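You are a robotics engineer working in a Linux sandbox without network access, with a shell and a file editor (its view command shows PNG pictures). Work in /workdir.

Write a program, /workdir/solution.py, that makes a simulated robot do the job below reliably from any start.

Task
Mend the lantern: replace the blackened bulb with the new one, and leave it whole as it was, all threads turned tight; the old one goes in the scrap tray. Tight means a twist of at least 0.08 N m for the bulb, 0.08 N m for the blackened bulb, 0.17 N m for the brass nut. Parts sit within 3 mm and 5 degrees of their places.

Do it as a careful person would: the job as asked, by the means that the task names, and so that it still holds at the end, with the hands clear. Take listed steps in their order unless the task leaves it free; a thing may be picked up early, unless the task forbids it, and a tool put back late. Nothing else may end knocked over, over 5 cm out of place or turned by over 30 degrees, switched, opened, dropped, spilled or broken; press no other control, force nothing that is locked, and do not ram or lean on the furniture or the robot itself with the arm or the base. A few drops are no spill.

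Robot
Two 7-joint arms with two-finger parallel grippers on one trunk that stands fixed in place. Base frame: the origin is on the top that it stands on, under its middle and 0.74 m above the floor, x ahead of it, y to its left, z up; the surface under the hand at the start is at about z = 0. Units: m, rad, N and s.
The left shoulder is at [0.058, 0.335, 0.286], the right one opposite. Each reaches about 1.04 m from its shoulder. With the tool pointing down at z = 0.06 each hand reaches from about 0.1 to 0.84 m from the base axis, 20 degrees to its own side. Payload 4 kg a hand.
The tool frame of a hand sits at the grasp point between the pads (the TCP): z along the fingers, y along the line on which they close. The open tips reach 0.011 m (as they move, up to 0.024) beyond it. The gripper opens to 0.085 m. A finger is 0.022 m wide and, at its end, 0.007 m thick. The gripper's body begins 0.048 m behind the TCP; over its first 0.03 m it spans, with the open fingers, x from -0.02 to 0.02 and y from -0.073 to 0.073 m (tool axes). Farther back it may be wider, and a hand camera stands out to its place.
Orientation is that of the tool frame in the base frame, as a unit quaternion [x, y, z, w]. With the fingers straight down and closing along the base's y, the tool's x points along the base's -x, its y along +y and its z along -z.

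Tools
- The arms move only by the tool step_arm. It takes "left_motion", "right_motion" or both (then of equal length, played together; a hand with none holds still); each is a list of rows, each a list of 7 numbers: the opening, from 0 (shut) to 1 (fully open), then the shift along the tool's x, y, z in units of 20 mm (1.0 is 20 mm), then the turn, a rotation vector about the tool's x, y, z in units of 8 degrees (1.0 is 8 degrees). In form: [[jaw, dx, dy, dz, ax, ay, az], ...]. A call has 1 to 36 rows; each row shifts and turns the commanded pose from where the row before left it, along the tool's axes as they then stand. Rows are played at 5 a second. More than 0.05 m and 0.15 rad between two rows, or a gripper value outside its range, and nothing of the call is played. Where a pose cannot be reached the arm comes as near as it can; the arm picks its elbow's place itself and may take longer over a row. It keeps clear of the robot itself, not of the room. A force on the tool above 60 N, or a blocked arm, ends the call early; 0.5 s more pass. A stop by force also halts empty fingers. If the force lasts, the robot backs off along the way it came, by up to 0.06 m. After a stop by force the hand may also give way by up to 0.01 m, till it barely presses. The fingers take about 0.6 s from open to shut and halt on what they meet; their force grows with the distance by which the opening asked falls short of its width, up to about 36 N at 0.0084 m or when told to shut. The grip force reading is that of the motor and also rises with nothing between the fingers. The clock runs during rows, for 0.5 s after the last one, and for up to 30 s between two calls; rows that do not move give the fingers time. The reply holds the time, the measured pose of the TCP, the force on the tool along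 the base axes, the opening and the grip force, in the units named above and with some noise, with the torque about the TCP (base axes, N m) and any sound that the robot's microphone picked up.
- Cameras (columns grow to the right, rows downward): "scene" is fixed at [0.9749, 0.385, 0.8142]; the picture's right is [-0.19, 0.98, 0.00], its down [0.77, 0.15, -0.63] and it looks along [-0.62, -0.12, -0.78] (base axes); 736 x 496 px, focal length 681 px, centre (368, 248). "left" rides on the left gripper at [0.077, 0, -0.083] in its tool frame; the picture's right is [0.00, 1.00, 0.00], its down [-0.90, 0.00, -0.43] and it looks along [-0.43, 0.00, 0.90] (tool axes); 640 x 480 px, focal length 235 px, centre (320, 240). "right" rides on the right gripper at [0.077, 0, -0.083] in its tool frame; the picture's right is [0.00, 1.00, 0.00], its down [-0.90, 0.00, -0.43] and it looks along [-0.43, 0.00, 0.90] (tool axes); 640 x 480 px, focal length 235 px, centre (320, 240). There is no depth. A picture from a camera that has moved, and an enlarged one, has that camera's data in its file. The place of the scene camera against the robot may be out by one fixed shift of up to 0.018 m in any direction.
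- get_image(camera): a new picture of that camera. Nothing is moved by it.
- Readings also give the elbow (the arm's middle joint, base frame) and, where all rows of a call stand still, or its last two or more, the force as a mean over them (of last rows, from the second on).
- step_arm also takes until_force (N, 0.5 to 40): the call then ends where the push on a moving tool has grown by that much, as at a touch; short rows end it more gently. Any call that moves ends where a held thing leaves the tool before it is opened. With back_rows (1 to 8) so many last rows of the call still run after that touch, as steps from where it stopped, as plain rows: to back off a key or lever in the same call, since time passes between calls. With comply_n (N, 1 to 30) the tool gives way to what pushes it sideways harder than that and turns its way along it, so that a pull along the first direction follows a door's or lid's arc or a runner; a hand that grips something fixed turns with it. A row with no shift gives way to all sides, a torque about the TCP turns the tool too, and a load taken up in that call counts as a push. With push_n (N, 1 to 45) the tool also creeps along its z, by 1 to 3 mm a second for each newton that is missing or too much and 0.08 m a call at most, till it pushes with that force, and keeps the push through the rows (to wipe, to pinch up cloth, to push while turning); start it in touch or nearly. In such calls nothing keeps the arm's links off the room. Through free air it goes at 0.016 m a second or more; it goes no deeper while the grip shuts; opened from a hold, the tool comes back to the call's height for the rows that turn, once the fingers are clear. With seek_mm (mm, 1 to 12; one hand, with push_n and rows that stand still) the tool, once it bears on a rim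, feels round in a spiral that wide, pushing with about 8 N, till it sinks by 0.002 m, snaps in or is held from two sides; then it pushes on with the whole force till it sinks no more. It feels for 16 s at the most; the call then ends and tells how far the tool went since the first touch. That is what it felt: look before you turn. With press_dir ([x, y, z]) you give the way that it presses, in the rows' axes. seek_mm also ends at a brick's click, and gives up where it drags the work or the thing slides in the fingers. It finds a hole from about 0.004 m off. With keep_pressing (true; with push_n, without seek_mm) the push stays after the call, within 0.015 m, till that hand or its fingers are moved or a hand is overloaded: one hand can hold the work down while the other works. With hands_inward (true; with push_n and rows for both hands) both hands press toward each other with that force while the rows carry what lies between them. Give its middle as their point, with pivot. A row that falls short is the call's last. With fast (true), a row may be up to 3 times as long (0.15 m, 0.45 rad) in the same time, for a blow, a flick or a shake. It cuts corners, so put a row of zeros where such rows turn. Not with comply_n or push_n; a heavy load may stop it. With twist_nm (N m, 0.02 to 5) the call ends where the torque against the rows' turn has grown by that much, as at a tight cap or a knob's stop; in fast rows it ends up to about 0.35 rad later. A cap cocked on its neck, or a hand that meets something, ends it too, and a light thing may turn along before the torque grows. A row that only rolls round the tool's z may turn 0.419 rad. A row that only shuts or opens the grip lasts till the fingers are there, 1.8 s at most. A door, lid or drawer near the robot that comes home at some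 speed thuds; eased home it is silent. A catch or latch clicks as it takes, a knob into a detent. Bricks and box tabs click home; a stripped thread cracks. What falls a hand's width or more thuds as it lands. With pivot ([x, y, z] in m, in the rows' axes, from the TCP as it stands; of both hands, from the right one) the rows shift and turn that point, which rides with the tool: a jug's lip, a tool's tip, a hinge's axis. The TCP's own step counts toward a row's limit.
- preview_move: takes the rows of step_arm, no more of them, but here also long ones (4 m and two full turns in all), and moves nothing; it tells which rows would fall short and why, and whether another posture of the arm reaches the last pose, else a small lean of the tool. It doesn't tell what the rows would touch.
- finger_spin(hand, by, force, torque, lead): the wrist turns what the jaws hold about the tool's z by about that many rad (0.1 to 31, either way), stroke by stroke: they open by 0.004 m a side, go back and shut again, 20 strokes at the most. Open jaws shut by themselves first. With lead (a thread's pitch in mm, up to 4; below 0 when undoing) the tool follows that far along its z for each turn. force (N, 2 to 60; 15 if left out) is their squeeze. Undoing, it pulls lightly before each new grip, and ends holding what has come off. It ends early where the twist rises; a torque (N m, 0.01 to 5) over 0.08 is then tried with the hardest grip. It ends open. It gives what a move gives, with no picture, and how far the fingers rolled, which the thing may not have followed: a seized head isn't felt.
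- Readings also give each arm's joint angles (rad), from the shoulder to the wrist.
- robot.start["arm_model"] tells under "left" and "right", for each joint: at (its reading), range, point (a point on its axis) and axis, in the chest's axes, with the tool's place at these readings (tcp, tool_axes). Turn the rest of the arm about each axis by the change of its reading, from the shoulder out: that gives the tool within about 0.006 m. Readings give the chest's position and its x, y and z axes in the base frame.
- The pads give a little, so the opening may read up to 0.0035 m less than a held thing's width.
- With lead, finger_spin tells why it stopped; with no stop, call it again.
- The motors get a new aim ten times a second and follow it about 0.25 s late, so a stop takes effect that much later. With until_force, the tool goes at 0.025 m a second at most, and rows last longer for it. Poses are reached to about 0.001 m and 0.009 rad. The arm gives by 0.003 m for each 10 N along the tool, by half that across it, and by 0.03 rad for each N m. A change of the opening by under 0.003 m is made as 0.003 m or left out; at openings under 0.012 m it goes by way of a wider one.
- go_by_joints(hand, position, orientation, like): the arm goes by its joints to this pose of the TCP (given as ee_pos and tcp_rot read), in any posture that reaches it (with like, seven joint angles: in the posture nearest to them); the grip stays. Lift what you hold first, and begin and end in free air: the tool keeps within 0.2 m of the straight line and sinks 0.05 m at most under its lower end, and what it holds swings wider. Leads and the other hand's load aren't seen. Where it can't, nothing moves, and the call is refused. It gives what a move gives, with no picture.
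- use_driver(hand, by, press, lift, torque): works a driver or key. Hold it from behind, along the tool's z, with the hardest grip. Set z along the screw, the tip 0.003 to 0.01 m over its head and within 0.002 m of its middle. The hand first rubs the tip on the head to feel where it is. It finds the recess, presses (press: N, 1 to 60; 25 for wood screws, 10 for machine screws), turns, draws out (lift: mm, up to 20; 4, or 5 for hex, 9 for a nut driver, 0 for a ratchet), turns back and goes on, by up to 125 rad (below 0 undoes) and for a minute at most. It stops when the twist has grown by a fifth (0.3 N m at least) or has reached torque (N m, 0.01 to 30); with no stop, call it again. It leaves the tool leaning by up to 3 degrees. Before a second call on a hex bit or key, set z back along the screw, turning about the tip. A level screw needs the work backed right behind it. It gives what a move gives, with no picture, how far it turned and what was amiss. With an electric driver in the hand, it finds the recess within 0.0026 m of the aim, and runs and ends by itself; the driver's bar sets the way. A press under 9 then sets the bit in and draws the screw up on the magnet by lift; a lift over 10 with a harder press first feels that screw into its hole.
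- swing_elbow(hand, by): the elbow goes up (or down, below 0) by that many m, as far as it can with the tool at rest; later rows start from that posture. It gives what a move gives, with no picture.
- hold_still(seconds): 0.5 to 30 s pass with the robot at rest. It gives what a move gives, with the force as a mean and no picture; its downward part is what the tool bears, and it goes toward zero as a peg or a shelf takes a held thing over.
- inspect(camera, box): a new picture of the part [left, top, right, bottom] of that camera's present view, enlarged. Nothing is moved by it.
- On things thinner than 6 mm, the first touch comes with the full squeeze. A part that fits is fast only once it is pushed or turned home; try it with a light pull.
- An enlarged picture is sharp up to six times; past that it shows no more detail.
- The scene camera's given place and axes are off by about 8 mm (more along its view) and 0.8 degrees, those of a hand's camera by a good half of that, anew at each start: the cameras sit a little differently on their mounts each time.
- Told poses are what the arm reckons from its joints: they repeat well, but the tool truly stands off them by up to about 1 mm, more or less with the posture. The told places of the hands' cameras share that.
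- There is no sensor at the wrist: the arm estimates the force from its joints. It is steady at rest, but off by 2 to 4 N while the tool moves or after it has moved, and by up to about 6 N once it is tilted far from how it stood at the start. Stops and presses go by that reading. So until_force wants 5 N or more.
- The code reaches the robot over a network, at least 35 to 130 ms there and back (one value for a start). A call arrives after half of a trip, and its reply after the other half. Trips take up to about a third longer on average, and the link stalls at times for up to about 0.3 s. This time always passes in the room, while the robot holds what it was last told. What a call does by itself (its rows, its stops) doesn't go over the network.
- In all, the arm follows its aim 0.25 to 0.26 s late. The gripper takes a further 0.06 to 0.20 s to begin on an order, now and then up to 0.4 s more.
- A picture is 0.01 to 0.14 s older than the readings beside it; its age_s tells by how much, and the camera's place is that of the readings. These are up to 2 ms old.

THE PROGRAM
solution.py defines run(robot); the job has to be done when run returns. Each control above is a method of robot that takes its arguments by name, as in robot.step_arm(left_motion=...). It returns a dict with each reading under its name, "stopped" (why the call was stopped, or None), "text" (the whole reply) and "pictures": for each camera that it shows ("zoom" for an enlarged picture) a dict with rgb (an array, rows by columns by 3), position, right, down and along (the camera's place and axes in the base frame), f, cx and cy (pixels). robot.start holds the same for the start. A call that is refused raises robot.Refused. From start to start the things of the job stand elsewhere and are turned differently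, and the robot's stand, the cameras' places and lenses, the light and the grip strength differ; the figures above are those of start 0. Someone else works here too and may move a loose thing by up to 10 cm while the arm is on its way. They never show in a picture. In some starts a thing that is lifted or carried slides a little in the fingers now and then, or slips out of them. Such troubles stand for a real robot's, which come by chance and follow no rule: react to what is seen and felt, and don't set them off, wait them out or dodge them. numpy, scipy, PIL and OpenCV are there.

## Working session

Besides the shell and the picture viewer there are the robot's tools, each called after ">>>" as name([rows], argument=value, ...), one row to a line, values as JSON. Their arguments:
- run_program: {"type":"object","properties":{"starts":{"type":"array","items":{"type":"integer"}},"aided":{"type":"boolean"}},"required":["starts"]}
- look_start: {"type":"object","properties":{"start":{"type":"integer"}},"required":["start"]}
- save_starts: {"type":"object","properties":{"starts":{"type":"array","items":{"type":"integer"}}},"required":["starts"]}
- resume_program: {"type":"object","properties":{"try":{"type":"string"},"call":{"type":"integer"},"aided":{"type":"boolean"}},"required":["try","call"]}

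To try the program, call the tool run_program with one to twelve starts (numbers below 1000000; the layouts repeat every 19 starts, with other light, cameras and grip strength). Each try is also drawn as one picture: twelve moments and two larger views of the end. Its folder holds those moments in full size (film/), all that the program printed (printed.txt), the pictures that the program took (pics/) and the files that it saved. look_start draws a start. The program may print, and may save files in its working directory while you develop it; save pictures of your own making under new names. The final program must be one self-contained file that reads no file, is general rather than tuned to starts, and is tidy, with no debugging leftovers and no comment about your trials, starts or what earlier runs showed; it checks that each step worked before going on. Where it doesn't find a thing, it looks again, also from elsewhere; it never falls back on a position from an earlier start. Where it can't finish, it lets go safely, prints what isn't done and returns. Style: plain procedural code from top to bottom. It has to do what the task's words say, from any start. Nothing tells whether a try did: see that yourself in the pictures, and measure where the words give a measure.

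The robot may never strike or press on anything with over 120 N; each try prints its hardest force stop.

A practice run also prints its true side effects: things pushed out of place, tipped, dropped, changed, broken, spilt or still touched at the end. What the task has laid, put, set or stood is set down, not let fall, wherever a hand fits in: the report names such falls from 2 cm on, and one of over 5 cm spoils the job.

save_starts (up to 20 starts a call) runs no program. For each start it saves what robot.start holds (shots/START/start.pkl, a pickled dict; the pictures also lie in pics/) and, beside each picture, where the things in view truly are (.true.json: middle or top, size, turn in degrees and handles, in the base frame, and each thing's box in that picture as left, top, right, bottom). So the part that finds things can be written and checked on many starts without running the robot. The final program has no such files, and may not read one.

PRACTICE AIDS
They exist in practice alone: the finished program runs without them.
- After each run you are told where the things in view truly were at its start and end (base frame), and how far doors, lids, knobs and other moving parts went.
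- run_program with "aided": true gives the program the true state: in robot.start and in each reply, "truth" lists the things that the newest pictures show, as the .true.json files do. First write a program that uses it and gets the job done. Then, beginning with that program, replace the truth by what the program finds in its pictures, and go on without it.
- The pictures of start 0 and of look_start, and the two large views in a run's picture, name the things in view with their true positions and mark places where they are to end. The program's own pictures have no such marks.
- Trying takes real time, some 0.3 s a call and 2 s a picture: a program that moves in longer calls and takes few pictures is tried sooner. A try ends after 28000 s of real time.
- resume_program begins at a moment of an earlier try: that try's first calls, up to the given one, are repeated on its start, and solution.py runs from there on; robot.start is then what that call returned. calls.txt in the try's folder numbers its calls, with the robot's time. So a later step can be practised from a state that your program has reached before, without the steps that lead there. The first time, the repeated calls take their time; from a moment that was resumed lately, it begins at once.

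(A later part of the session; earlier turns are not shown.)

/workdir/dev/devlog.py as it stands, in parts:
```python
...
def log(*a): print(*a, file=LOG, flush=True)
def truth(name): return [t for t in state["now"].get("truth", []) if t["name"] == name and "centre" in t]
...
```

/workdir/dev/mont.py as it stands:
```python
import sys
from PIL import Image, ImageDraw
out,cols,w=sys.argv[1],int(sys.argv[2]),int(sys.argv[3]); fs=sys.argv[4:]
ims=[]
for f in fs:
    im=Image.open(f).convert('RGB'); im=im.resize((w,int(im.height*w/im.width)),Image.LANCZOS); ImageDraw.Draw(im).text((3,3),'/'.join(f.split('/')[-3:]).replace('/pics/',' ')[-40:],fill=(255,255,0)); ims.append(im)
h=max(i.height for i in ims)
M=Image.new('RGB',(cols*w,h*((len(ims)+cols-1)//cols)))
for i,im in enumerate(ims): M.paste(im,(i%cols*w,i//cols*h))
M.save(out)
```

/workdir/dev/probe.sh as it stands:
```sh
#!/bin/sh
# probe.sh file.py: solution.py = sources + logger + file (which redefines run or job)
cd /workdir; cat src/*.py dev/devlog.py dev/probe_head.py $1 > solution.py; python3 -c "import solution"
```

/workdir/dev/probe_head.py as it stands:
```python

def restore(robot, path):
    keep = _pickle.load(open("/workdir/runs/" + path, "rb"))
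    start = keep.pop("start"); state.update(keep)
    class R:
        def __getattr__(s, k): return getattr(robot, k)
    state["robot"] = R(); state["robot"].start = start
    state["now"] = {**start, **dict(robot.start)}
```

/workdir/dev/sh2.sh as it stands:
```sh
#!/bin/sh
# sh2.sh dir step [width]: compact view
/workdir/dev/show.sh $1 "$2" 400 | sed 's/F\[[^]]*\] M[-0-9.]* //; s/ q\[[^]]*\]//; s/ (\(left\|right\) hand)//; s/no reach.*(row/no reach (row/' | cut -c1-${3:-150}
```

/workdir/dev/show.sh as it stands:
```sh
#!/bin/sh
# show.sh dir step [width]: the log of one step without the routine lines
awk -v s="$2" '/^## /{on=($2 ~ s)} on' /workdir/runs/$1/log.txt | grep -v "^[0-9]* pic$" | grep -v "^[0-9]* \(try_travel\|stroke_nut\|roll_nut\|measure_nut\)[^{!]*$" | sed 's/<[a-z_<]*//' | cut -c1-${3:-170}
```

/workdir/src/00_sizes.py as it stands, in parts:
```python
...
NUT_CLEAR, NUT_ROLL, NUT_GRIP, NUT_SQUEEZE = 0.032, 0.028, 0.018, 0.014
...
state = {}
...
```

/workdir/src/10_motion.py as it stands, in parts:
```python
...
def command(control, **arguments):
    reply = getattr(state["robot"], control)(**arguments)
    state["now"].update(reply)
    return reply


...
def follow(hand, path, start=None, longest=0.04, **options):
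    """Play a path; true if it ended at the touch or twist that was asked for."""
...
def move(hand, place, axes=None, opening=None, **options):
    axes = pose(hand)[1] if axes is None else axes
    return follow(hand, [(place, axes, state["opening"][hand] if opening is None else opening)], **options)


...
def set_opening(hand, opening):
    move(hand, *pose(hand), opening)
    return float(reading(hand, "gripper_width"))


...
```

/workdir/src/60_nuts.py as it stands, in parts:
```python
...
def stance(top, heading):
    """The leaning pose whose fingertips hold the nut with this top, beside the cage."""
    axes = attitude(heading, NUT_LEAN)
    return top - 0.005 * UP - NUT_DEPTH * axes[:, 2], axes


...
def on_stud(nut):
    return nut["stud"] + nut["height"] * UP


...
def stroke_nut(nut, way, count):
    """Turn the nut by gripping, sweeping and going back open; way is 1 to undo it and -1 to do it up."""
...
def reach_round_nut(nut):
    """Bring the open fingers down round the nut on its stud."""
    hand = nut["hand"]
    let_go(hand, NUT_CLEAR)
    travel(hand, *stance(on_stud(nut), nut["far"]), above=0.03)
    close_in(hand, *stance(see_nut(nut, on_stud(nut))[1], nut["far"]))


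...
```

```bash
cd /workdir; for s in 99 83 133 121 122; do echo == $s; grep -E "NOW|RAISE take_off_cage|^[0-9]+ set_opening<grip<grip_cover" runs/034_start$s/log.txt | head -14 | sed -E "s/.*'centre': (\[[^]]*\]).*'yaw': ([-0-9.]+).*'tilt': ([-0-9.]+).*/   now \1 yaw \2 tilt \3/; s/set_opening<grip<grip_cover//; s/F\[[^]]*\] M[-0-9.]* //" | cut -c1-170; done; grep -A3 "feel_down<set_on_stud" runs/034_start*/log.txt | grep -E "feel_down|see_nut" | sed 's/runs.034_//; s/.log.txt//; s/feel_down<set[^ ]*//; s/F\[[^]]*\] M[-0-9.]* //; s/(.* hand)//' | cut -c1-170
```

```text
== 99
193  r t427 247.0 -389.6 192.7 y-135 l0 w22.1/28 e5 {cage [ 248 -389  120] y-45 t0 hand[ 1.5  0.4 72.7]}
   now [0.254, -0.381, 0.128] yaw -45.0 tilt 10
205  r t442 246.6 -390.1 192.6 y134 l0 w22.1/28 e14 {cage [ 247 -390  120] y-45 t0 hand[ 0.3 -0.4 72.6]}
   now [0.254, -0.381, 0.128] yaw -45.0 tilt 11
  RAISE take_off_cage Slipped('let go for practice') ['wrapped', 'take_off_cage', 'lift_cage', 'set_aside']
218  r t458 247.3 -388.9 197.3 y-135 l0 w10.3/6 e6 {globe [ 249 -388  103] y-45 t1 hand[ 1.4  0.6 94.3]} {cage [ 256 -381  128] y-45 t11 hand[11.4  0.5 69.4]}
227  r t470 247.0 -389.1 193.3 y135 l0 w22.1/29 e10
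   now [0.256, -0.382, 0.128] yaw -45.0 tilt 10
  RAISE take_off_cage Slipped('let go for practice') ['wrapped', 'take_off_cage', 'lift_cage', 'set_aside']
240  r t486 247.4 -389.9 197.8 y-135 l0 w8.7/3 e5 {cage [ 256 -382  128] y-45 t11 hand[11.6  0.1 69.8]}
249  r t497 247.3 -389.8 193.4 y135 l0 w22.1/27 e7 {cage [ 247 -390  120] y-45 t0 hand[-0.1  0.4 73.4]}
   now [0.247, -0.389, 0.12] yaw -45.0 tilt 0
  RAISE take_off_cage Slipped('let go for practice') ['wrapped', 'take_off_cage', 'lift_cage', 'set_aside']
262  r t513 247.6 -389.6 193.5 y-135 l0 w22.1/30 e3 {cage [ 248 -390  120] y-45 t0 hand[ 0.3  0.3 73.5]}
== 83
209  r t463 247.2 -388.3 192.7 y-135 l0 w21.9/35 e5
   now [0.24, -0.396, 0.128] yaw -45.0 tilt 10
221  r t478 247.6 -388.0 193.2 y134 l0 w21.9/34 e15
   now [0.252, -0.379, 0.131] yaw -45.0 tilt 9
  RAISE take_off_cage Slipped('let go for practice') ['wrapped', 'take_off_cage', 'lift_cage', 'set_aside']
234  r t494 247.8 -389.4 198.6 y-136 l0 w12.1/0 e5 {globe [ 248 -388  103] y-45 t0 hand[ 1.3 -0.8 95.6]} {cage [ 255 -382  128] y-45 t10 hand[10.5 -0.2 70.6]}
243  r t505 247.8 -388.4 193.0 y134 l0 w21.9/34 e10 {cage [ 248 -389  120] y-45 t0 hand[ 0.6  0.3 73. ]}
   now [0.255, -0.382, 0.128] yaw -45.0 tilt 10
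  RAISE take_off_cage Slipped('let go for practice') ['wrapped', 'take_off_cage', 'lift_cage', 'set_aside']
256  r t521 248.3 -390.2 197.4 y-135 l0 w12.1/1 e4
265  r t532 247.2 -389.0 193.5 y134 l0 w21.9/35 e7 {cage [ 247 -389  120] y-45 t0 hand[-0.4  0.6 73.5]}
   now [0.241, -0.397, 0.128] yaw -45.0 tilt 10
  RAISE take_off_cage Slipped('let go for practice') ['wrapped', 'take_off_cage', 'lift_cage', 'set_aside']
278  r t549 248.5 -389.2 197.0 y-135 l0 w12.8/2 e3 {cage [ 241 -397  128] y-45 t11 hand[-10.7  -0.3  69. ]}
== 133
165  l t386 387.9 246.9 193.0 y135 l0 w22.0/33 e4 {cage [388 247 120] y45 t0 hand[-0.1 -0.1 73. ]}
   now [0.381, 0.254, 0.128] yaw 45.0 tilt 10
177  l t400 388.2 247.0 193.0 y-136 l0 w22.0/33 e1
   now [0.384, 0.257, 0.13] yaw 46.0 tilt 8
  RAISE take_off_cage Slipped('let go for practice') ['wrapped', 'take_off_cage', 'lift_cage', 'set_aside']
190  l t416 388.0 247.0 197.2 y135 l0 w12.0/0 e4 {globe [388 249 103] y45 t0 hand[-1.2 -1.3 94.2]} {cage [381 255 128] y45 t11 hand[-10.4  -0.6  69.2]}
199  l t427 388.4 246.1 193.1 y-135 l0 w22.0/31 e1 {cage [390 247 120] y45 t0 hand[ 1.4  0.5 73.1]}
   now [0.383, 0.256, 0.128] yaw 45.0 tilt 11
  RAISE take_off_cage Slipped('let go for practice') ['wrapped', 'take_off_cage', 'lift_cage', 'set_aside']
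212  l t442 389.5 247.5 196.8 y135 l1 w12.0/1 e3 {globe [388 248 103] y45 t0 hand[-1.9  1.5 93.8]} {cage [382 255 128] y45 t11 hand[-11.    0.6  68.7]}
221  l t454 388.0 247.5 194.0 y-136 l0 w21.7/30 e-0 {cage [388 247 120] y45 t0 hand[-0.2  0.4 74. ]}
   now [0.397, 0.241, 0.128] yaw 45.0 tilt 11
  RAISE take_off_cage Slipped('let go for practice') ['wrapped', 'take_off_cage', 'lift_cage', 'set_aside']
234  l t470 389.6 247.6 197.1 y135 l0 w12.0/3 e3 {globe [390 246 103] y45 t1 hand[ 0.7  1.1 94.1]} {cage [397 240 128] y45 t11 hand[10.1  0.3 69.2]}
== 121
189  r t439 248.1 -389.1 193.1 y-135 l0 w22.1/33 e5 {cage [ 248 -389  120] y-45 t0 hand[ 0.  -0.6 73.1]}
   now [0.254, -0.381, 0.128] yaw -45.0 tilt 10
201  r t455 247.9 -388.3 193.0 y134 l1 w22.1/35 e14
   now [0.256, -0.384, 0.128] yaw -45.0 tilt 10
  RAISE take_off_cage Slipped('let go for practice') ['wrapped', 'take_off_cage', 'lift_cage', 'set_aside']
214  r t472 249.8 -389.9 197.8 y-135 l1 w8.4/4 e5 {globe [ 249 -388  104] y-45 t1 hand[ 0.2 -3.  93.8]} {cage [ 257 -382  128] y-45 t12 hand[10.2 -1.4 69.9]}
223  r t484 247.6 -389.4 193.5 y135 l0 w22.1/33 e9 {cage [ 248 -389  120] y-45 t0 hand[-0.3 -0.6 73.5]}
   now [0.248, -0.39, 0.12] yaw -44.0 tilt 0
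  RAISE take_off_cage Slipped('let go for practice') ['wrapped', 'take_off_cage', 'lift_cage', 'set_aside']
236  r t501 248.3 -388.8 193.0 y-136 l0 w22.1/35 e3 {cage [ 248 -389  120] y-44 t0 hand[-0.4  0.1 73. ]}
   now [0.248, -0.389, 0.12] yaw -45.0 tilt 0
248  r t516 247.7 -388.7 193.0 y135 l0 w22.1/35 e9 {cage [ 249 -389  120] y-45 t0 hand[ 1.3 -0.6 73. ]}
   now [0.255, -0.382, 0.128] yaw -45.0 tilt 10
  RAISE take_off_cage Slipped('let go for practice') ['wrapped', 'take_off_cage', 'lift_cage', 'set_aside']
== 122
182  r t412 248.4 -388.3 192.9 y-135 l0 w22.0/35 e6 {cage [ 248 -389  120] y-45 t0 hand[-0.9  0.5 72.9]}
   now [0.254, -0.381, 0.128] yaw -45.0 tilt 10
194  r t427 248.3 -388.1 193.7 y135 l0 w22.0/34 e22
   now [0.255, -0.386, 0.126] yaw -46.0 tilt 7
  RAISE take_off_cage Slipped('let go for practice') ['wrapped', 'take_off_cage', 'lift_cage', 'set_aside']
207  r t443 248.5 -388.0 192.5 y-135 l0 w22.0/35 e6
   now [0.247, -0.389, 0.12] yaw -45.0 tilt 0
219  r t458 247.7 -388.4 192.7 y136 l0 w22.0/38 e22 {cage [ 248 -389  120] y-45 t0 hand[ 0.4  0.1 72.7]}
   now [0.256, -0.382, 0.128] yaw -45.0 tilt 11
  RAISE take_off_cage Slipped('let go for practice') ['wrapped', 'take_off_cage', 'lift_cage', 'set_aside']
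232  r t475 249.0 -389.6 197.1 y-135 l0 w12.4/1 e7
241  r t487 248.2 -387.6 193.5 y135 l0 w22.0/34 e13 {cage [ 248 -388  120] y-45 t0 hand[ 0.1  0.3 73.5]}
   now [0.248, -0.389, 0.12] yaw -45.0 tilt 0
  RAISE take_off_cage Slipped('let go for practice') ['wrapped', 'take_off_cage', 'lift_cage', 'set_aside']
start121:582  r t1173 294.5 -440.1 94.5 y-87 l15 w24.7/38 e-4 !row 5 : force {nut1 [ 294 -436   73] y-178 t0 hand[-1.7 -0.3 21.8]}
start121-  = see_nut ([ 0.2941 -0.436   0.0809], [ 0.2941 -0.4359  0.0812], 0.01232)
start121:656  l t1338 200.8 -337.7 95.6 y92 l15 w24.7/38 e18 !row 6 : force {nut0 [ 201 -342   73] y-7 t0 hand[-1.8 -0.1 22.9]}
start121-  = see_nut ([ 0.2017 -0.3418  0.0807], [ 0.2017 -0.3421  0.0812], 0.01229)
start122:577  r t1138 294.8 -440.0 95.0 y-86 l15 w24.8/42 e2 !row 6 : force {nut1 [ 294 -436   73] y-171 t0 hand[-1.9 -0.4 22.3]}
start122-  = see_nut ([ 0.2949 -0.4356  0.0808], [ 0.2949 -0.4354  0.0812], 0.01236)
start122:649  l t1298 200.3 -337.3 93.9 y94 l15 w24.4/40 e15 !row 8 : force {nut0 [ 201 -342   73] y122 t0 hand[-0.9 -0.5 21.4]}
start122-  = see_nut ([ 0.2003 -0.3425  0.0809], [ 0.2003 -0.3426  0.0812], 0.01232)
start133:498  l t1002 435.2 297.8 94.5 y87 l15 w24.9/37 e10 !row 6 : force {nut1 [436 294  73] y141 t0 hand[-1.8 -1.  21.7]}
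start133-  = see_nut ([0.4357 0.2943 0.0808], [0.4357 0.2942 0.0812], 0.01228)
start133:576  l t1176 336.0 201.0 94.5 y-177 l15 w24.9/36 e11 !row 5 : force {nut0 [342 201  73] y-83 t0 hand[ 0.2  0.2 22.3]}
start133-  = see_nut ([0.3408 0.2018 0.0805], [0.3411 0.2018 0.0812], 0.01227)
start83:527  r t1066 294.5 -441.1 94.8 y-88 l15 w23.6/35 e-1 !row 5 : force {nut1 [ 294 -436   73] y128 t0 hand[-0.7 -0.2 22.4]}
start83-  = see_nut ([ 0.2937 -0.4356  0.0809], [ 0.2937 -0.4355  0.0812], 0.01232)
start83:626  l t1281 200.6 -337.3 95.8 y93 l15 w24.8/38 e5 !row 7 : force {nut0 [ 201 -342   73] y30 t0 hand[-1.5 -0.1 23.2]}
start83-  = see_nut ([ 0.2011 -0.341   0.0808], [ 0.2011 -0.3412  0.0812], 0.01227)
start99:511  r t1027 294.3 -439.5 94.4 y-87 l15 w23.9/30 e-1 !row 5 : force {nut1 [ 294 -436   73] y126 t0 hand[-2.2  0.  21.6]}
start99-  = see_nut ([ 0.294  -0.4359  0.0808], [ 0.294  -0.4358  0.0812], 0.01233)
start99:585  l t1185 200.7 -336.9 95.2 y93 l15 w24.4/31 e5 !row 8 : force {nut0 [ 201 -342   73] y87 t0 hand[-0.9 -0.2 22.8]}
start99-  = see_nut ([ 0.2008 -0.3418  0.0811], [ 0.2008 -0.3419  0.0812], 0.01232)
```

```bash
cd /workdir && dev/sh2.sh 034_start94 "take_off_nut" 220 | grep -v -E "roll_nut" | awk '/stroke_nut/{c++; if(c%6) next} {print}' | sed -n 1,75p
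```

```text
## take_off_nut at call 38 t34
  = solve_mount ([ 0.0042  0.0016  0.0023 -0.0025 -0.0006  0.0013], ([ 0.2009 -0.343   0.075 ], [ 0.2942 -0.4365  0.075 ]), 0.00008)
59 set_opening l t54 221.4 -290.9 279.5 y-180 l0 w31.5/0 e-12
  = see_nut ([ 0.2011 -0.3424  0.0746], [ 0.201  -0.3425  0.075 ], 0.01233)
64 close_in l t60 200.6 -338.0 118.1 y93 l15 w31.5/0 e2
65 close_in l t61 200.4 -337.4 88.0 y93 l15 w31.5/0 e1
  = see_nut ([ 0.2007 -0.3426  0.0749], [ 0.2007 -0.3426  0.075 ], 0.01236)
69 _run_code l t65 197.9 -338.6 99.9 y108 l16 w16.3/0 e-4
## take_off_nut at call 69 t65
70 set_opening l t67 197.4 -338.4 100.4 y108 l16 w31.9/0 e-4
  = see_nut ([ 0.2011 -0.3424  0.0745], [ 0.2011 -0.3426  0.075 ], 0.01231)
76 close_in l t72 200.9 -338.3 117.6 y93 l15 w31.9/0 e1
77 close_in l t73 201.2 -336.9 89.2 y94 l15 w31.9/0 e1
  = see_nut ([ 0.2007 -0.3423  0.075 ], [ 0.2007 -0.3423  0.075 ], 0.01235)
  = see_nut ([ 0.2011 -0.3424  0.0748], [ 0.2011 -0.3425  0.075 ], 0.01233)
  = measure_nut -0.00022
  = see_nut ([ 0.201  -0.3424  0.0748], [ 0.201  -0.3425  0.075 ], 0.01233)
  = measure_nut -0.00023
  = see_nut ([ 0.2012 -0.3425  0.0749], [ 0.2012 -0.3426  0.075 ], 0.01234)
  = measure_nut -0.00015
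  = see_nut ([ 0.2009 -0.3426  0.0748], [ 0.2009 -0.3427  0.075 ], 0.01233)
  = measure_nut -0.00023
  = see_nut ([ 0.2007 -0.3425  0.075 ], [ 0.2007 -0.3425  0.075 ], 0.01235)
  = measure_nut -0.00001
152 stroke_nut l t306 200.5 -336.4 88.9 y93 l15 w32.5/0 e1 {nut0 [ 201 -342   67] y144 t0 hand[-0.1 -0.3 22.6]}
  = see_nut ([ 0.201  -0.3425  0.0747], [ 0.201  -0.3426  0.075 ], 0.01232)
  = measure_nut -0.00029
165 undo_nut l t364 200.3 -337.6 87.6 y93 l15 w31.9/0 e1
166 set_opening l t365 200.7 -337.4 88.0 y93 l15 w24.9/43 e1
167 lifts_off l t367 200.7 -337.4 88.1 y93 l15 w24.9/43 e1 !row 4: force
168 set_opening l t368 200.6 -337.6 88.3 y93 l15 w31.5/0 e1
  = lifts_off False
176 stroke_nut l t412 200.8 -337.4 88.2 y94 l15 w31.9/0 e1 {nut0 [ 201 -342   67] y150 t0 hand[-1.1 -0.  21.7]}
  = see_nut ([ 0.2009 -0.3423  0.075 ], [ 0.2009 -0.3423  0.075 ], 0.01235)
  = measure_nut -0.00003
187 undo_nut l t458 200.5 -338.0 89.0 y93 l15 w32.5/0 e1
188 set_opening l t460 200.8 -337.9 88.7 y93 l15 w24.9/42 e1
189 lifts_off l t461 200.8 -337.9 88.7 y93 l15 w24.9/42 e1 !row 4: force
190 set_opening l t463 200.5 -337.4 88.9 y93 l15 w31.5/0 e1
  = lifts_off False
  = see_nut ([ 0.2009 -0.3425  0.0749], [ 0.2009 -0.3426  0.075 ], 0.01234)
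  = measure_nut -0.00010
209 undo_nut l t553 200.3 -337.2 87.9 y93 l15 w32.5/0 e1
210 set_opening l t554 200.4 -337.2 87.9 y93 l15 w24.9/41 e1
211 lifts_off l t555 200.4 -337.2 87.9 y93 l15 w24.9/41 e1 !row 4: force
212 set_opening l t557 200.4 -337.2 87.9 y93 l15 w31.5/0 e1
  = lifts_off False
220 stroke_nut l t604 200.6 -337.9 89.1 y93 l15 w31.5/0 e1 {nut0 [ 201 -342   67] y156 t0 hand[-1.8 -0.3 22.4]}
  = see_nut ([ 0.2008 -0.3425  0.0747], [ 0.2008 -0.3426  0.075 ], 0.01232)
  = measure_nut -0.00029
231 undo_nut l t650 200.9 -337.6 87.8 y93 l15 w31.9/0 e1
232 set_opening l t651 200.4 -337.3 88.0 y93 l15 w24.3/42 e2
233 lifts_off l t652 200.4 -337.4 88.0 y93 l15 w24.3/42 e2 !row 4: force
234 set_opening l t653 200.5 -337.4 88.2 y93 l15 w32.5/0 e1
  = lifts_off False
246 stroke_nut l t721 201.0 -337.3 87.5 y93 l15 w31.9/0 e2 {nut0 [ 201 -342   67] y162 t0 hand[-0.7  0.2 21. ]}
  = see_nut ([ 0.201  -0.3424  0.0748], [ 0.201  -0.3425  0.075 ], 0.01233)
  = measure_nut -0.00019
253 undo_nut l t744 201.2 -337.2 87.9 y93 l15 w31.9/0 e2
254 set_opening l t745 200.7 -337.8 88.2 y93 l15 w23.9/40 e2
255 lifts_off l t747 200.7 -337.8 88.2 y93 l15 w23.9/40 e2 !row 4: force
256 set_opening l t748 200.3 -336.9 88.4 y93 l15 w31.9/0 e2
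  = lifts_off False
264 stroke_nut l t793 199.6 -337.4 88.4 y93 l15 w31.9/0 e3 {nut0 [ 201 -342   67] y169 t0 hand[-1.  -1.1 21.9]}
  = see_nut ([ 0.2011 -0.3424  0.075 ], [ 0.2011 -0.3424  0.075 ], 0.01235)
  = measure_nut -0.00001
275 undo_nut l t839 200.6 -337.5 88.0 y93 l15 w31.9/0 e3
276 set_opening l t840 200.8 -337.6 89.1 y93 l15 w24.3/42 e2
277 lifts_off l t841 200.8 -337.7 89.2 y94 l15 w24.3/42 e2 !row 4: force
278 set_opening l t843 200.9 -337.7 89.1 y93 l15 w32.5/0 e3
  = lifts_off False
284 stroke_nut l t876 199.9 -337.3 88.9 y93 l15 w31.9/0 e3 {nut0 [ 201 -342   67] y175 t0 hand[-1.  -0.7 22.4]}
  = see_nut ([ 0.2009 -0.3424  0.0747], [ 0.2009 -0.3425  0.075 ], 0.01232)
  = measure_nut -0.00030
297 undo_nut l t936 200.8 -337.4 88.1 y93 l15 w32.5/0 e3
```

```bash
cd /workdir && awk '/^6[4-9] /,/^153 /' runs/034_start94/log.txt | sed -E 's/<[a-z_<]*//' | cut -c1-230 | awk 'NR<26 || /nut0/' | head -60; grep -n -E "^ *(6[6-9]|7[0-1])[ .:]" runs/034_start94/calls.txt | cut -c1-400; grep -i -h -E "sound|crack|click|thud" runs/034_start94/log.txt | head
```

```text
64 close_in l t60 200.6 -338.0 118.1 y93 l15 F[1 1 0] M-0.11 w31.5/0 e2
65 close_in l t61 200.4 -337.4 88.0 y93 l15 F[0 2 0] M0.11 w31.5/0 e1
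66 pic
  = see_nut ([ 0.2007 -0.3426  0.0749], [ 0.2007 -0.3426  0.075 ], 0.01236)
67 stroke_nut l t62 200.3 -337.8 88.8 y93 l15 F[0 3 0] M-0.02 w31.5/0 e1
68 stroke_nut l t64 197.3 -338.7 99.3 y108 l16 F[0 3 5] M-0.23 w19.6/0 e-4 !row 4 (left hand): the held thing left the tool {cage [ 248 -389  120] y-45 t0 hand[ 66.8 -32.7  -2.3]} {nut0 [ 201 -342   67] y140 t0 hand[-4.9 -2.5 32.2
  RAISE take_off_nut Slipped('the left hand lost what it held') ['take_off_nut', 'undo_nut', 'stroke_nut', 'follow']
69 _run_code l t65 197.9 -338.6 99.9 y108 l16 F[0 2 4] M-0.29 w16.3/0 e-4 q[ 1.4  0.9  0.1  1.2 -0.1  0.8 -0.1]
## take_off_nut at call 69 t65
70 set_opening l t67 197.4 -338.4 100.4 y108 l16 F[0 2 0] M-0.06 w31.9/0 e-4
72 try_travel l t68 198.0 -337.5 202.1 y108 l16 F[0 1 0] M0.03 w31.9/0 e-4 q[ 1.4  0.8  0.1  1.1 -0.1  1.  -0.1]
73 try_travel l t70 200.1 -338.5 207.2 y93 l15 F[-1  1  0] M0.07 w31.9/0 e1 q[ 1.4  0.8  0.   1.  -0.1  1.1  0.2]
74 try_travel l t71 200.7 -336.9 118.1 y93 l15 F[-1  0  0] M-0.03 w31.9/0 e1 q[ 1.3  0.9  0.   1.2 -0.1  0.9  0.2]
75 pic
  = see_nut ([ 0.2011 -0.3424  0.0745], [ 0.2011 -0.3426  0.075 ], 0.01231)
76 close_in l t72 200.9 -338.3 117.6 y93 l15 F[0 0 0] M0.02 w31.9/0 e1
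77 close_in l t73 201.2 -336.9 89.2 y94 l15 F[0 1 1] M0.19 w31.9/0 e1
78 pic
  = see_nut ([ 0.2007 -0.3423  0.075 ], [ 0.2007 -0.3423  0.075 ], 0.01235)
79 stroke_nut l t74 200.2 -337.3 88.1 y93 l15 F[1 1 1] M0.08 w31.9/0 e2
80 stroke_nut l t84 200.3 -337.5 88.4 y93 l16 F[-1  0  0] M0.10 w32.5/0 e2 {nut0 [ 201 -342   67] y141 t0 hand[-1.4 -0.5 21.8]}
81 measure_nut l t85 200.0 -337.5 88.4 y93 l15 F[-1  1  0] M0.11 w32.5/0 e1
82 pic
  = see_nut ([ 0.2011 -0.3424  0.0748], [ 0.2011 -0.3425  0.075 ], 0.01233)
  = measure_nut -0.00022
148 stroke_nut l t284 200.5 -337.6 88.4 y93 l15 F[ 0  1 -1] M-0.06 w32.5/0 e1 {nut0 [ 201 -342   67] y142 t0 hand[-1.3 -0.2 21.8]}
150 stroke_nut l t295 200.0 -337.7 88.4 y93 l15 F[0 3 0] M-0.04 w31.5/0 e0 {nut0 [ 201 -342   67] y143 t0 hand[-1.4 -0.7 21.8]}
152 stroke_nut l t306 200.5 -336.4 88.9 y93 l15 F[1 1 0] M0.00 w32.5/0 e1 {nut0 [ 201 -342   67] y144 t0 hand[-0.1 -0.3 22.6]}
66:66 61.4 s inspect
67:67 62.2 s step_arm
68:68 63.9 s step_arm
69:69 65.4 s hold_still
70:70 67.3 s step_arm
71:71 67.4 s preview_move
```

```bash
cd /workdir && awk '/^## take_off_nut/{n++} n==1' runs/032_start94/log.txt | grep -E "stroke_nut|measure_nut|roll" | sed -E 's/<[a-z_<]*//' | cut -c1-200 | head -12; cat > dev/first.py <<'EOF'
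import sys,re,glob
for d in sorted(sum([glob.glob('runs/%s_start*'%r) for r in sys.argv[1:]],[])):
    try: L=open(d+'/log.txt').read().split('\n')
    except: continue
    out=[];n=0
    for l in L:
        if l.startswith('## take_off_nut'): n=0
        m=re.match(r'\d+ stroke_nut<undo_nut\S* [lr] t\d+ (\S+) (\S+) (\S+)',l)
        if m:
            n+=1
            if n==2:
                y=re.search(r'\{nut\d \[[^\]]*\] y(-?\d+)',l); out.append('z%s %s'%(m[3], y and (int(y[1])+45)%90 if 0 else y and int(y[1])))
    print(d[5:],out)
EOF
python3 dev/first.py 029 030 031 032 033 034 | column -c 200
```

```text
64 stroke_nut l t60 200.8 -337.4 87.8 y93 l15 F[1 1 0] M-0.09 w31.5/0 e1
65 stroke_nut l t70 201.8 -337.5 89.0 y93 l15 F[-1  1  1] M0.12 w31.9/0 e2 {nut0 [ 201 -342   67] y47 t0 hand[-1.4  1.1 22.4]}
66 measure_nut l t71 200.6 -336.9 87.6 y93 l15 F[0 1 2] M-0.02 w31.9/0 e2
  = measure_nut 0.00022
68 roll_nut l t72 200.3 -338.1 88.7 y110 l15 F[0 1 1] M0.04 w31.9/0 e-4
69 roll_nut l t73 195.9 -329.5 88.8 y110 l15 F[1 0 1] M-0.02 w27.9/0 e-4
70 roll_nut l t80 195.7 -329.3 88.2 y110 l15 F[-1  1  0] M0.06 w27.9/0 e-4 {nut0 [ 201 -342   68] y-110 t0 hand[ 8.1 -0.8 23.1]}
71 roll_nut l t81 197.4 -329.9 88.6 y110 l15 F[0 1 0] M0.02 w27.9/0 e-5
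72 roll_nut l t88 197.5 -329.4 89.1 y110 l15 F[-1  0  0] M-0.17 w27.9/0 e-5 {nut0 [ 201 -342   68] y61 t0 hand[ 7.1  1.1 23.8]}
73 roll_nut l t88 196.8 -329.9 88.6 y110 l15 F[0 1 1] M-0.26 w27.9/0 e-5
74 roll_nut l t95 195.9 -329.6 88.5 y110 l15 F[1 0 0] M0.19 w27.9/0 e-4 {nut0 [ 201 -342   69] y-109 t0 hand[ 7.9 -0.5 22.3]}
75 roll_nut l t96 197.1 -329.3 88.6 y110 l15 F[1 0 0] M0.18 w27.9/0 e-4bash: column: command not found
Exception ignored on flushing sys.stdout:
BrokenPipeError: [Errno 32] Broken pipe
```

```bash
cd /workdir && python3 dev/first.py 029 030 031 032 033 034 | sed 's/_start/ /' | paste - - | cut -c1-170; awk '/^78 /,/^160 /' runs/034_start94/log.txt | grep -E "roll_nut|stroke" | awk 'NR%6==0' | sed -E 's/<[a-z_<]*//' | cut -c1-150; cat dev/tight.py | head -30
```

```text
029 45 ['z88.5 39', 'z88.7 46']	029 59 ['z88.7 42', 'z88.3 39']
029 60 ['z88.6 30', 'z88.7 43']	029 61 ['z88.5 46', 'z87.7 47']
029 62 ['z88.5 35']	029 64 ['z88.9 42', 'z88.4 45']
029 65 ['z89.0 46', 'z88.0 44']	029 66 ['z89.5 45', 'z87.9 38']
029 67 ['z89.6 44', 'z88.1 48']	029 69 ['z88.0 48', 'z88.4 48']
029 70 ['z87.9 44', 'z87.9 47']	029 76 ['z88.4 137', 'z88.4 132']
030 39 ['z88.9 43', 'z88.0 47']	030 49 ['z89.2 46', 'z88.4 46']
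030 59 ['z89.3 40', 'z88.1 38']	030 60 ['z88.1 30', 'z88.4 43']
030 62 ['z88.5 27', 'z88.4 29']	030 69 ['z88.4 47', 'z88.4 35']
030 71 ['z88.1 42', 'z88.7 27']	030 72 ['z88.8 41', 'z87.8 43']
030 73 ['z88.3 27', 'z88.1 43']	030 74 ['z87.0 43', 'z88.2 46']
030 75 ['z89.0 33', 'z88.9 46']	030 82 ['z88.5 139', 'z87.9 139']
031 77 ['z88.7 34', 'z88.6 41']	031 78 ['z88.3 40', 'z88.8 39']
031 79 ['z88.4 48', 'z88.0 48']	031 80 ['z88.9 45', 'z88.6 36']
031 81 ['z89.2 48', 'z87.8 49']	031 83 ['z88.7 38', 'z88.5 29']
031 84 ['z88.9 46', 'z87.5 47']	031 85 ['z89.4 45', 'z88.4 45']
031 86 ['z88.8 44', 'z88.0 48']	031 87 ['z88.6 48', 'z88.7 44']
031 88 ['z89.4 47', 'z87.8 48']	031 95 ['z88.9 124', 'z88.5 125']
032 114 ['z88.6 132', 'z88.1 132']	032 85 ['z88.4 48', 'z88.5 45']
032 89 ['z88.5 47', 'z88.3 44']	032 90 ['z88.7 49', 'z87.6 44']
032 91 ['z88.8 47', 'z88.2 47']	032 92 ['z89.0 41', 'z87.8 44']
032 93 ['z88.4 36', 'z88.0 45']	032 94 ['z89.0 47', 'z87.7 47']
032 96 ['z89.1 40', 'z89.1 38']	032 97 ['z88.5 47', 'z89.1 38']
032 98 ['z88.7 47', 'z89.3 46']	032 99 ['z89.5 47', 'z88.3 48']
033 114 ['z88.7 130', 'z88.7 137']	033 6 ['z88.6 123', 'z88.2 129']
033 89 ['z89.1 47', 'z88.5 42']	033 99 ['z88.1 46', 'z89.0 47']
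034 121 ['z89.9 45', 'z89.0 46']	034 122 ['z89.9 47', 'z87.8 49']
034 133 ['z88.7 129', 'z88.5 136']	034 83 ['z88.7 38', 'z87.9 28']
034 94 ['z99.3 140', 'z88.4 141']	034 99 ['z88.5 45', 'z87.7 46']
86 roll_nut l t95 196.1 -328.9 88.7 y110 l15 F[ 0  1 -1] M0.12 w28.3/0 e-5
92 roll_nut l t118 195.9 -329.1 88.7 y110 l15 F[0 2 0] M0.00 w28.3/0 e-5
100 roll_nut l t135 196.0 -329.2 87.9 y110 l15 F[0 1 0] M0.05 w28.3/0 e-5
106 roll_nut l t157 195.7 -329.8 87.4 y110 l15 F[0 0 1] M-0.02 w28.3/0 e-5
112 roll_nut l t178 199.0 -337.3 88.6 y110 l15 F[-1  2  0] M0.00 w32.5/0 e-5
120 roll_nut l t197 196.2 -328.3 87.7 y110 l15 F[0 1 0] M-0.20 w28.3/0 e-6
126 roll_nut l t220 196.7 -328.5 88.0 y110 l15 F[0 1 0] M-0.08 w28.3/0 e-5
134 roll_nut l t236 195.3 -329.1 87.4 y110 l15 F[0 0 0] M-0.02 w28.3/0 e-6
140 roll_nut l t259 196.2 -328.5 87.8 y110 l15 F[0 1 0] M-0.02 w28.3/0 e-5
148 stroke_nut l t284 200.5 -337.6 88.4 y93 l15 F[ 0  1 -1] M-0.06 w32.5/0 e1 {nut0 [ 201 -342   67] y142 t0 hand[-1.3 -0.2 21.8]}
154 stroke_nut l t317 201.3 -337.7 87.6 y94 l15 F[0 1 1] M0.04 w32.5/0 e1
160 stroke_nut l t351 200.3 -337.5 88.3 y93 l15 F[0 0 0] M-0.01 w31.5/0 e1 {nut0 [ 201 -342   67] y147 t0 hand[-1.2 -0.5 21.7]}
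import re,glob,sys,numpy as np
for d in sorted(sum([glob.glob('runs/%s_start*'%r) for r in sys.argv[1:]],[])):
    L=open(d+'/log.txt').read().split('\n'); out=''; yaw={}
    for i,l in enumerate(L):
        dy=0
        for k,y in re.findall(r'\{(nut\d) \[[^]]*\] y(-?\d+)',l):
            if k in yaw and 'hand[' in l: dy=(int(y)-yaw[k]+180)%360-180
            yaw[k]=int(y)
        if l.startswith('## put_back_nut'): out+='\n   '
        if re.match(r'\d+ tighten_nut',l) and 'set_opening<tighten' in L[i-1] and int(re.search(r'w[\d.]+/(\d+)',l).group(1))>15:
            M=float(re.search(r' M(-?[\d.]+)',l).group(1))-float(re.search(r' M(-?[\d.]+)',L[i-1]).group(1))
            st=re.search(r'row (\d)',l); g=re.search(r'w[\d.]+/(\d+)',L[i-1]).group(1)
            out+=' %s:%d'%('S'+st.group(1) if st else '%.2f'%M,-dy)
    print(d[5:],'grip',g,'\n'.join(x[:170] for x in out.split('\n')))
```

```bash
cd /workdir && grep -h -c "" /dev/null; grep -H "left the tool" runs/*/log.txt | sed -E 's#runs/##; s#/log.txt:# #' | awk '{print $1,$2,$3,$5}' | cut -c1-100; ls runs | wc -l; ls runs/034_start94/pics/*.png | sed -n 18,30p | xargs -n1 basename | tr '\n' ' '
```

```text
0
007_start16 move r p[0.2817,
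007_start16 move r p[0.2787,
007_start5 move r p[0.2765,
007_start5 move r p[0.2557,
009_start16 move l p[0.1967,
009_start16 stopped in 1
009_start5 move l p[0.1958,
009_start5 stopped in 1
014_start5 200 take_off_nut t411
015_start6 166 take_off_cage t390
021_start15 561 land<lower_into<start_nut t1213
022_start39 333 try_travel<travel_to_any<put_back_cage t842
022_start49 329 try_travel<travel_to_any<put_back_cage t839
022_start49 440 try_travel<travel_to_any<put_back_cage t978
026_start56 223 set_aside<take_off_globe t504
026_start70 628 try_travel<travel_to_any<put_back_cage t1202
029_start60 472 carry_nut<start_nut<put_back_nut t1112
029_start62 121 carry_nut<park_nut<take_off_nut t251
031_start85 202 set_aside<take_off_cage t458
031_start85 399 carry_nut<start_nut<put_back_nut t924
032_start89 200 set_aside<take_off_cage t462
032_start94 363 carry_nut<start_nut<put_back_nut t841
033_start99 497 carry_nut<park_nut<start_nut t984
034_start121 261 set_opening<grip<grip_cover t534
034_start94 68 stroke_nut<undo_nut<take_off_nut t64
153
055_zoom.png 058_zoom.png 061_zoom.png 065_zoom.png 071_zoom.png 074_zoom.png 085_zoom.png 088_zoom.png 093_zoom.png 115_zoom.png 135_zoom.png 155_zoom.png 174_zoom.png 
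```

```bash
cd /workdir && python3 dev/mont.py /tmp/m.png 2 520 runs/034_start94/pics/074_zoom.png runs/034_start94/pics/088_zoom.png runs/034_start94/pics/093_zoom.png runs/034_start94/pics/174_zoom.png; cat runs/034_start94/printed.txt | head; sed -n 60,72p runs/034_start94/calls.txt; grep -E "^(68|69) " runs/034_start94/log.txt
```

```text
Trying again: the left hand lost what it held.
Stopped: a nut does not come off. Not done: taking off the near nut, taking off the far nut, taking off the cage, taking off the globe, laying the blackened bulb in the tray, screwing the new bulb tight, putting back the globe, putting back the cage, screwing the far nut tight, screwing the near nut tight.
60 54.6 s preview_move
61 57.6 s step_arm
62 58.7 s step_arm
63 58.8 s inspect
64 59.6 s step_arm
65 61.4 s step_arm
66 61.4 s inspect
67 62.2 s step_arm
68 63.9 s step_arm
69 65.4 s hold_still
70 67.3 s step_arm
71 67.4 s preview_move
72 68.5 s step_arm
68 stroke_nut<undo_nut<take_off_nut l t64 197.3 -338.7 99.3 y108 l16 F[0 3 5] M-0.23 w19.6/0 e-4 !row 4 (left hand): the held thing left the tool {cage [ 248 -389  120] y-45 t0 hand[ 66.8 -32.7  -2.3]} {nut0 [ 201 -342   67] y140 t0 hand[-4.9 -2.5 32.2]}
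69 _run_code<_run_module_as_main l t65 197.9 -338.6 99.9 y108 l16 F[0 2 4] M-0.29 w16.3/0 e-4 q[ 1.4  0.9  0.1  1.2 -0.1  0.8 -0.1]
```

View /tmp/m.png

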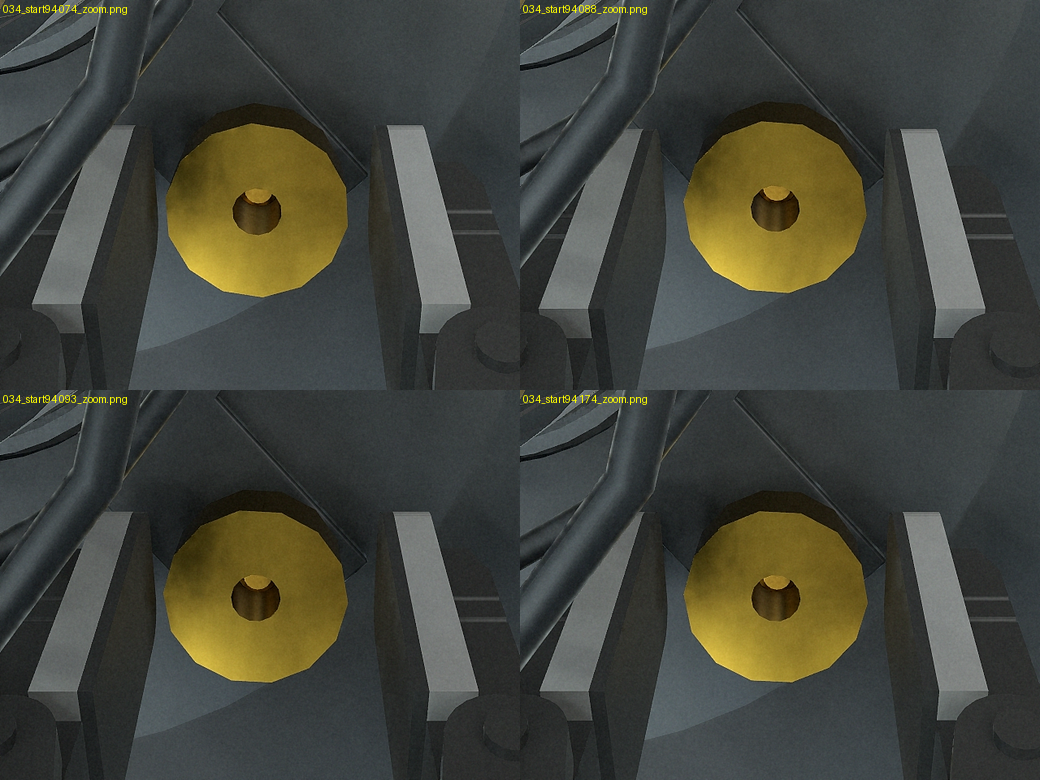

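```bash
cd /workdir && ls runs/034_start94/*.pkl && cat > /tmp/p_stuck.py <<'EOF'

def run(robot):
    restore(robot, "034_start94/state_069_take_off_nut.pkl")
    nut = state["nuts"][0]; hand = nut["hand"]
    log("start", state["now"]["left_ee_pos"], truth("brass nut"))
    reach_round_nut(nut)
    log("plain strokes"); stroke_nut(nut, 1, 4)
    ends = sorted((nut["nearest"], nut["far"]))
    sweep = [(*stance(on_stud(nut), heading), NUT_SQUEEZE) for heading in np.linspace(*ends, 9)]
    log("firm strokes")
    for _ in range(5):
        move(hand, *sweep[0][:2], NUT_CLEAR); set_opening(hand, NUT_SQUEEZE)
        follow(hand, sweep, start=sweep[0][:2]); set_opening(hand, NUT_CLEAR)
    log("finger_spin")
    for _ in range(5):
        move(hand, *stance(on_stud(nut), (nut["near"] + nut["far"]) / 2 - 0.15), NUT_CLEAR)
        command("finger_spin", hand=hand, by=-0.3, force=60)
    set_opening(hand, NUT_CLEAR)
    log("plain strokes"); stroke_nut(nut, 1, 4)
EOF
dev/probe.sh /tmp/p_stuck.py
```

```text
runs/034_start94/state_000_prepare.pkl
runs/034_start94/state_038_take_off_nut.pkl
runs/034_start94/state_069_take_off_nut.pkl
```

>>> resume_program(try="034_start94", call=69, aided=true)

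```text
start 94: the program ran to its end; ended at 195 s after 43 calls; force stops 0; side effects: none; picture: runs/035_start94/film.png
truly, at the start (base frame, m): glass globe middle [0.247, -0.389, 0.103], turned -45.0 degrees; wire cage middle [0.247, -0.389, 0.12], turned -45.0 degrees; bulb middle [0.356, -0.714, 0.016], turned -104.0 degrees; brass nut middle [0.201, -0.342, 0.067], turned -45.0 degrees; brass nut middle [0.294, -0.436, 0.067], turned -45.0 degrees; blackened bulb middle [0.247, -0.389, 0.098], turned -45.0 degrees; scrap tray top [0.449, -0.522, 0.004], turned 136.0 degrees; scrap tray middle [0.449, -0.522, 0.015], turned -44.0 degrees; bulb block middle [0.319, -0.625, 0.012], turned -28.0 degrees; leaflet middle [0.52, -0.254, 0.133], turned -38.0 degrees
truly, at the end (base frame, m): glass globe middle [0.247, -0.389, 0.103], turned -45.0 degrees; wire cage middle [0.248, -0.389, 0.12], turned -45.0 degrees; bulb middle [0.356, -0.714, 0.016], turned -104.0 degrees; brass nut middle [0.201, -0.342, 0.067], turned 146.0 degrees; brass nut middle [0.294, -0.436, 0.067], turned -45.0 degrees; blackened bulb middle [0.247, -0.389, 0.098], turned -45.0 degrees; scrap tray top [0.449, -0.522, 0.004], turned 136.0 degrees; scrap tray middle [0.449, -0.522, 0.015], turned -44.0 degrees; bulb block middle [0.319, -0.625, 0.012], turned -28.0 degrees; leaflet middle [0.52, -0.254, 0.133], turned -38.0 degrees
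```

```bash
cd /workdir && sed -E 's/<[a-z_<]*//; s/ q\[[^]]*\]//' runs/035_start94/log.txt | cut -c1-210
```

```text
start [0.1978, -0.3384, 0.0999] [{'name': 'brass nut', 'centre': [0.201, -0.342, 0.067], 'size': [0.025, 0.024, 0.016], 'yaw': 140.0, 'tilt': 0, 'foot_top_z': [0.059, 0.075]}, {'name': 'brass nut', 'centre': [0
70 set_opening l t67 197.3 -338.2 100.4 y108 l16 F[0 2 0] M-0.06 w31.9/0 e-4
72 try_travel l t69 198.2 -337.3 202.9 y108 l16 F[0 1 0] M0.03 w31.9/0 e-4
73 try_travel l t70 200.2 -338.0 206.3 y93 l15 F[-1  1  0] M0.09 w31.9/0 e1
74 try_travel l t71 199.8 -337.7 118.3 y93 l15 F[-1  0  0] M0.02 w31.9/0 e1
75 pic
  = see_nut ([ 0.2009 -0.3425  0.0748], [ 0.2009 -0.3426  0.075 ], 0.01234)
76 close_in l t72 200.9 -337.5 118.8 y93 l15 F[-1  0  0] M-0.04 w31.9/0 e1
77 close_in l t73 200.5 -337.8 88.1 y93 l15 F[0 1 0] M0.19 w31.9/0 e2
plain strokes
78 stroke_nut l t74 200.1 -337.5 87.8 y93 l15 F[0 1 0] M0.03 w31.9/0 e1
79 stroke_nut l t84 200.4 -337.6 88.8 y93 l15 F[0 0 0] M0.04 w31.5/0 e1 {nut0 [ 201 -342   67] y141 t0 hand[-1.3 -0.4 22.2]}
firm strokes
80 _run_code l t85 200.2 -337.5 87.5 y93 l15 F[0 0 0] M0.03 w31.5/0 e1
81 set_opening l t87 200.8 -337.8 88.9 y93 l15 F[2 2 2] M-0.05 w24.9/44 e2
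82 _run_code l t89 198.5 -338.9 88.7 y125 l15 F[4 0 1] M-0.18 w24.9/45 e-11 {nut0 [ 201 -342   67] y142 t0 hand[-1.7 -0.4 22. ]}
83 set_opening l t90 197.0 -338.8 88.0 y125 l15 F[0 0 1] M-0.06 w31.5/0 e-11
84 _run_code l t92 200.8 -337.8 88.6 y93 l15 F[-2  1  0] M0.16 w31.5/0 e1
85 set_opening l t93 200.6 -337.7 88.3 y93 l15 F[-3  1  0] M0.09 w24.9/44 e1
86 _run_code l t95 198.4 -338.6 88.6 y125 l15 F[1 2 1] M0.01 w24.9/45 e-11
87 set_opening l t96 198.5 -338.6 88.6 y125 l15 F[1 1 0] M0.12 w31.5/0 e-11
88 _run_code l t97 199.8 -338.2 88.3 y93 l15 F[0 1 1] M0.06 w31.5/0 e0
89 set_opening l t98 200.5 -337.7 88.3 y93 l15 F[0 1 1] M0.16 w24.9/44 e0
90 _run_code l t101 198.2 -338.4 88.2 y125 l15 F[2 2 0] M-0.29 w24.9/45 e-11 {nut0 [ 201 -342   67] y143 t0 hand[-1.1 -0.1 21.7]}
91 set_opening l t102 197.6 -338.5 88.3 y125 l15 F[-1  1  2] M-0.16 w31.5/0 e-11
92 _run_code l t103 200.1 -337.7 88.5 y93 l15 F[0 0 1] M0.14 w31.5/0 e1
93 set_opening l t104 200.6 -337.6 88.6 y93 l15 F[0 1 1] M0.03 w24.9/44 e1
94 _run_code l t106 198.5 -339.1 88.3 y125 l15 F[2 2 0] M-0.11 w24.9/45 e-12
95 set_opening l t108 198.5 -339.1 88.3 y125 l15 F[2 2 0] M0.02 w31.5/0 e-12
96 _run_code l t109 200.0 -337.2 88.3 y93 l15 F[0 0 1] M0.13 w31.5/0 e0
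97 set_opening l t110 200.5 -337.2 88.3 y93 l15 F[1 0 1] M0.25 w24.9/44 e0
98 _run_code l t112 198.0 -338.0 88.0 y125 l15 F[3 2 0] M-0.11 w24.9/44 e-11 {nut0 [ 201 -342   67] y144 t0 hand[-0.5 -0.1 21.6]}
99 set_opening l t113 197.1 -338.2 88.0 y126 l15 F[0 1 1] M0.00 w31.5/0 e-11
finger_spin
100 _run_code l t114 200.6 -337.9 89.1 y97 l15 F[1 1 0] M-0.20 w31.5/0 e-1
101 _run_code l t128 200.3 -337.7 89.1 y109 l15 F[0 1 0] M-0.07 w36.9/0 e-3 !fingers rolled: -0.017|strokes: 2|stopped: it turns too hard, or the strokes slip, at about 0.61 N m
102 _run_code l t129 199.8 -338.4 89.3 y97 l15 F[0 1 0] M-0.16 w31.9/0 e0
103 _run_code l t142 200.4 -338.1 88.8 y110 l14 F[0 1 0] M0.03 w36.9/0 e-2 !fingers rolled: -0.122|strokes: 2|stopped: it turns too hard, or the strokes slip, at about 0.58 N m {nut0 [ 201 -342   67] y145 t0 ha
104 _run_code l t143 200.2 -338.0 88.9 y97 l15 F[0 1 0] M-0.20 w31.9/0 e1
105 _run_code l t155 200.4 -338.2 88.3 y99 l15 F[0 2 0] M0.06 w37.6/0 e0 !fingers rolled: -0.017|strokes: 2|stopped: it turns too hard, or the strokes slip, at about 0.40 N m
106 _run_code l t156 200.1 -338.1 88.2 y97 l15 F[-1  1  1] M0.15 w32.5/0 e1
107 _run_code l t169 200.4 -338.3 88.2 y110 l15 F[0 1 0] M-0.08 w36.9/0 e-2 !fingers rolled: -0.017|strokes: 2|stopped: it turns too hard, or the strokes slip, at about 0.65 N m
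108 _run_code l t170 199.4 -338.0 88.6 y97 l15 F[1 1 0] M-0.06 w31.9/0 e1
109 _run_code l t183 200.4 -337.5 88.7 y99 l15 F[0 1 0] M0.00 w37.6/0 e1 !fingers rolled: -0.017|strokes: 2|stopped: it turns too hard, or the strokes slip, at about 0.28 N m
110 set_opening l t184 200.4 -337.5 88.7 y99 l15 F[0 1 0] M0.01 w32.5/0 e1
plain strokes
111 stroke_nut l t185 199.8 -337.7 88.6 y93 l15 F[-1  1  0] M-0.12 w32.5/0 e3
112 stroke_nut l t195 200.6 -337.3 87.6 y93 l15 F[-1  1  0] M0.11 w32.5/0 e3 {nut0 [ 201 -342   67] y146 t0 hand[-0.8 -0.1 21.1]}
```

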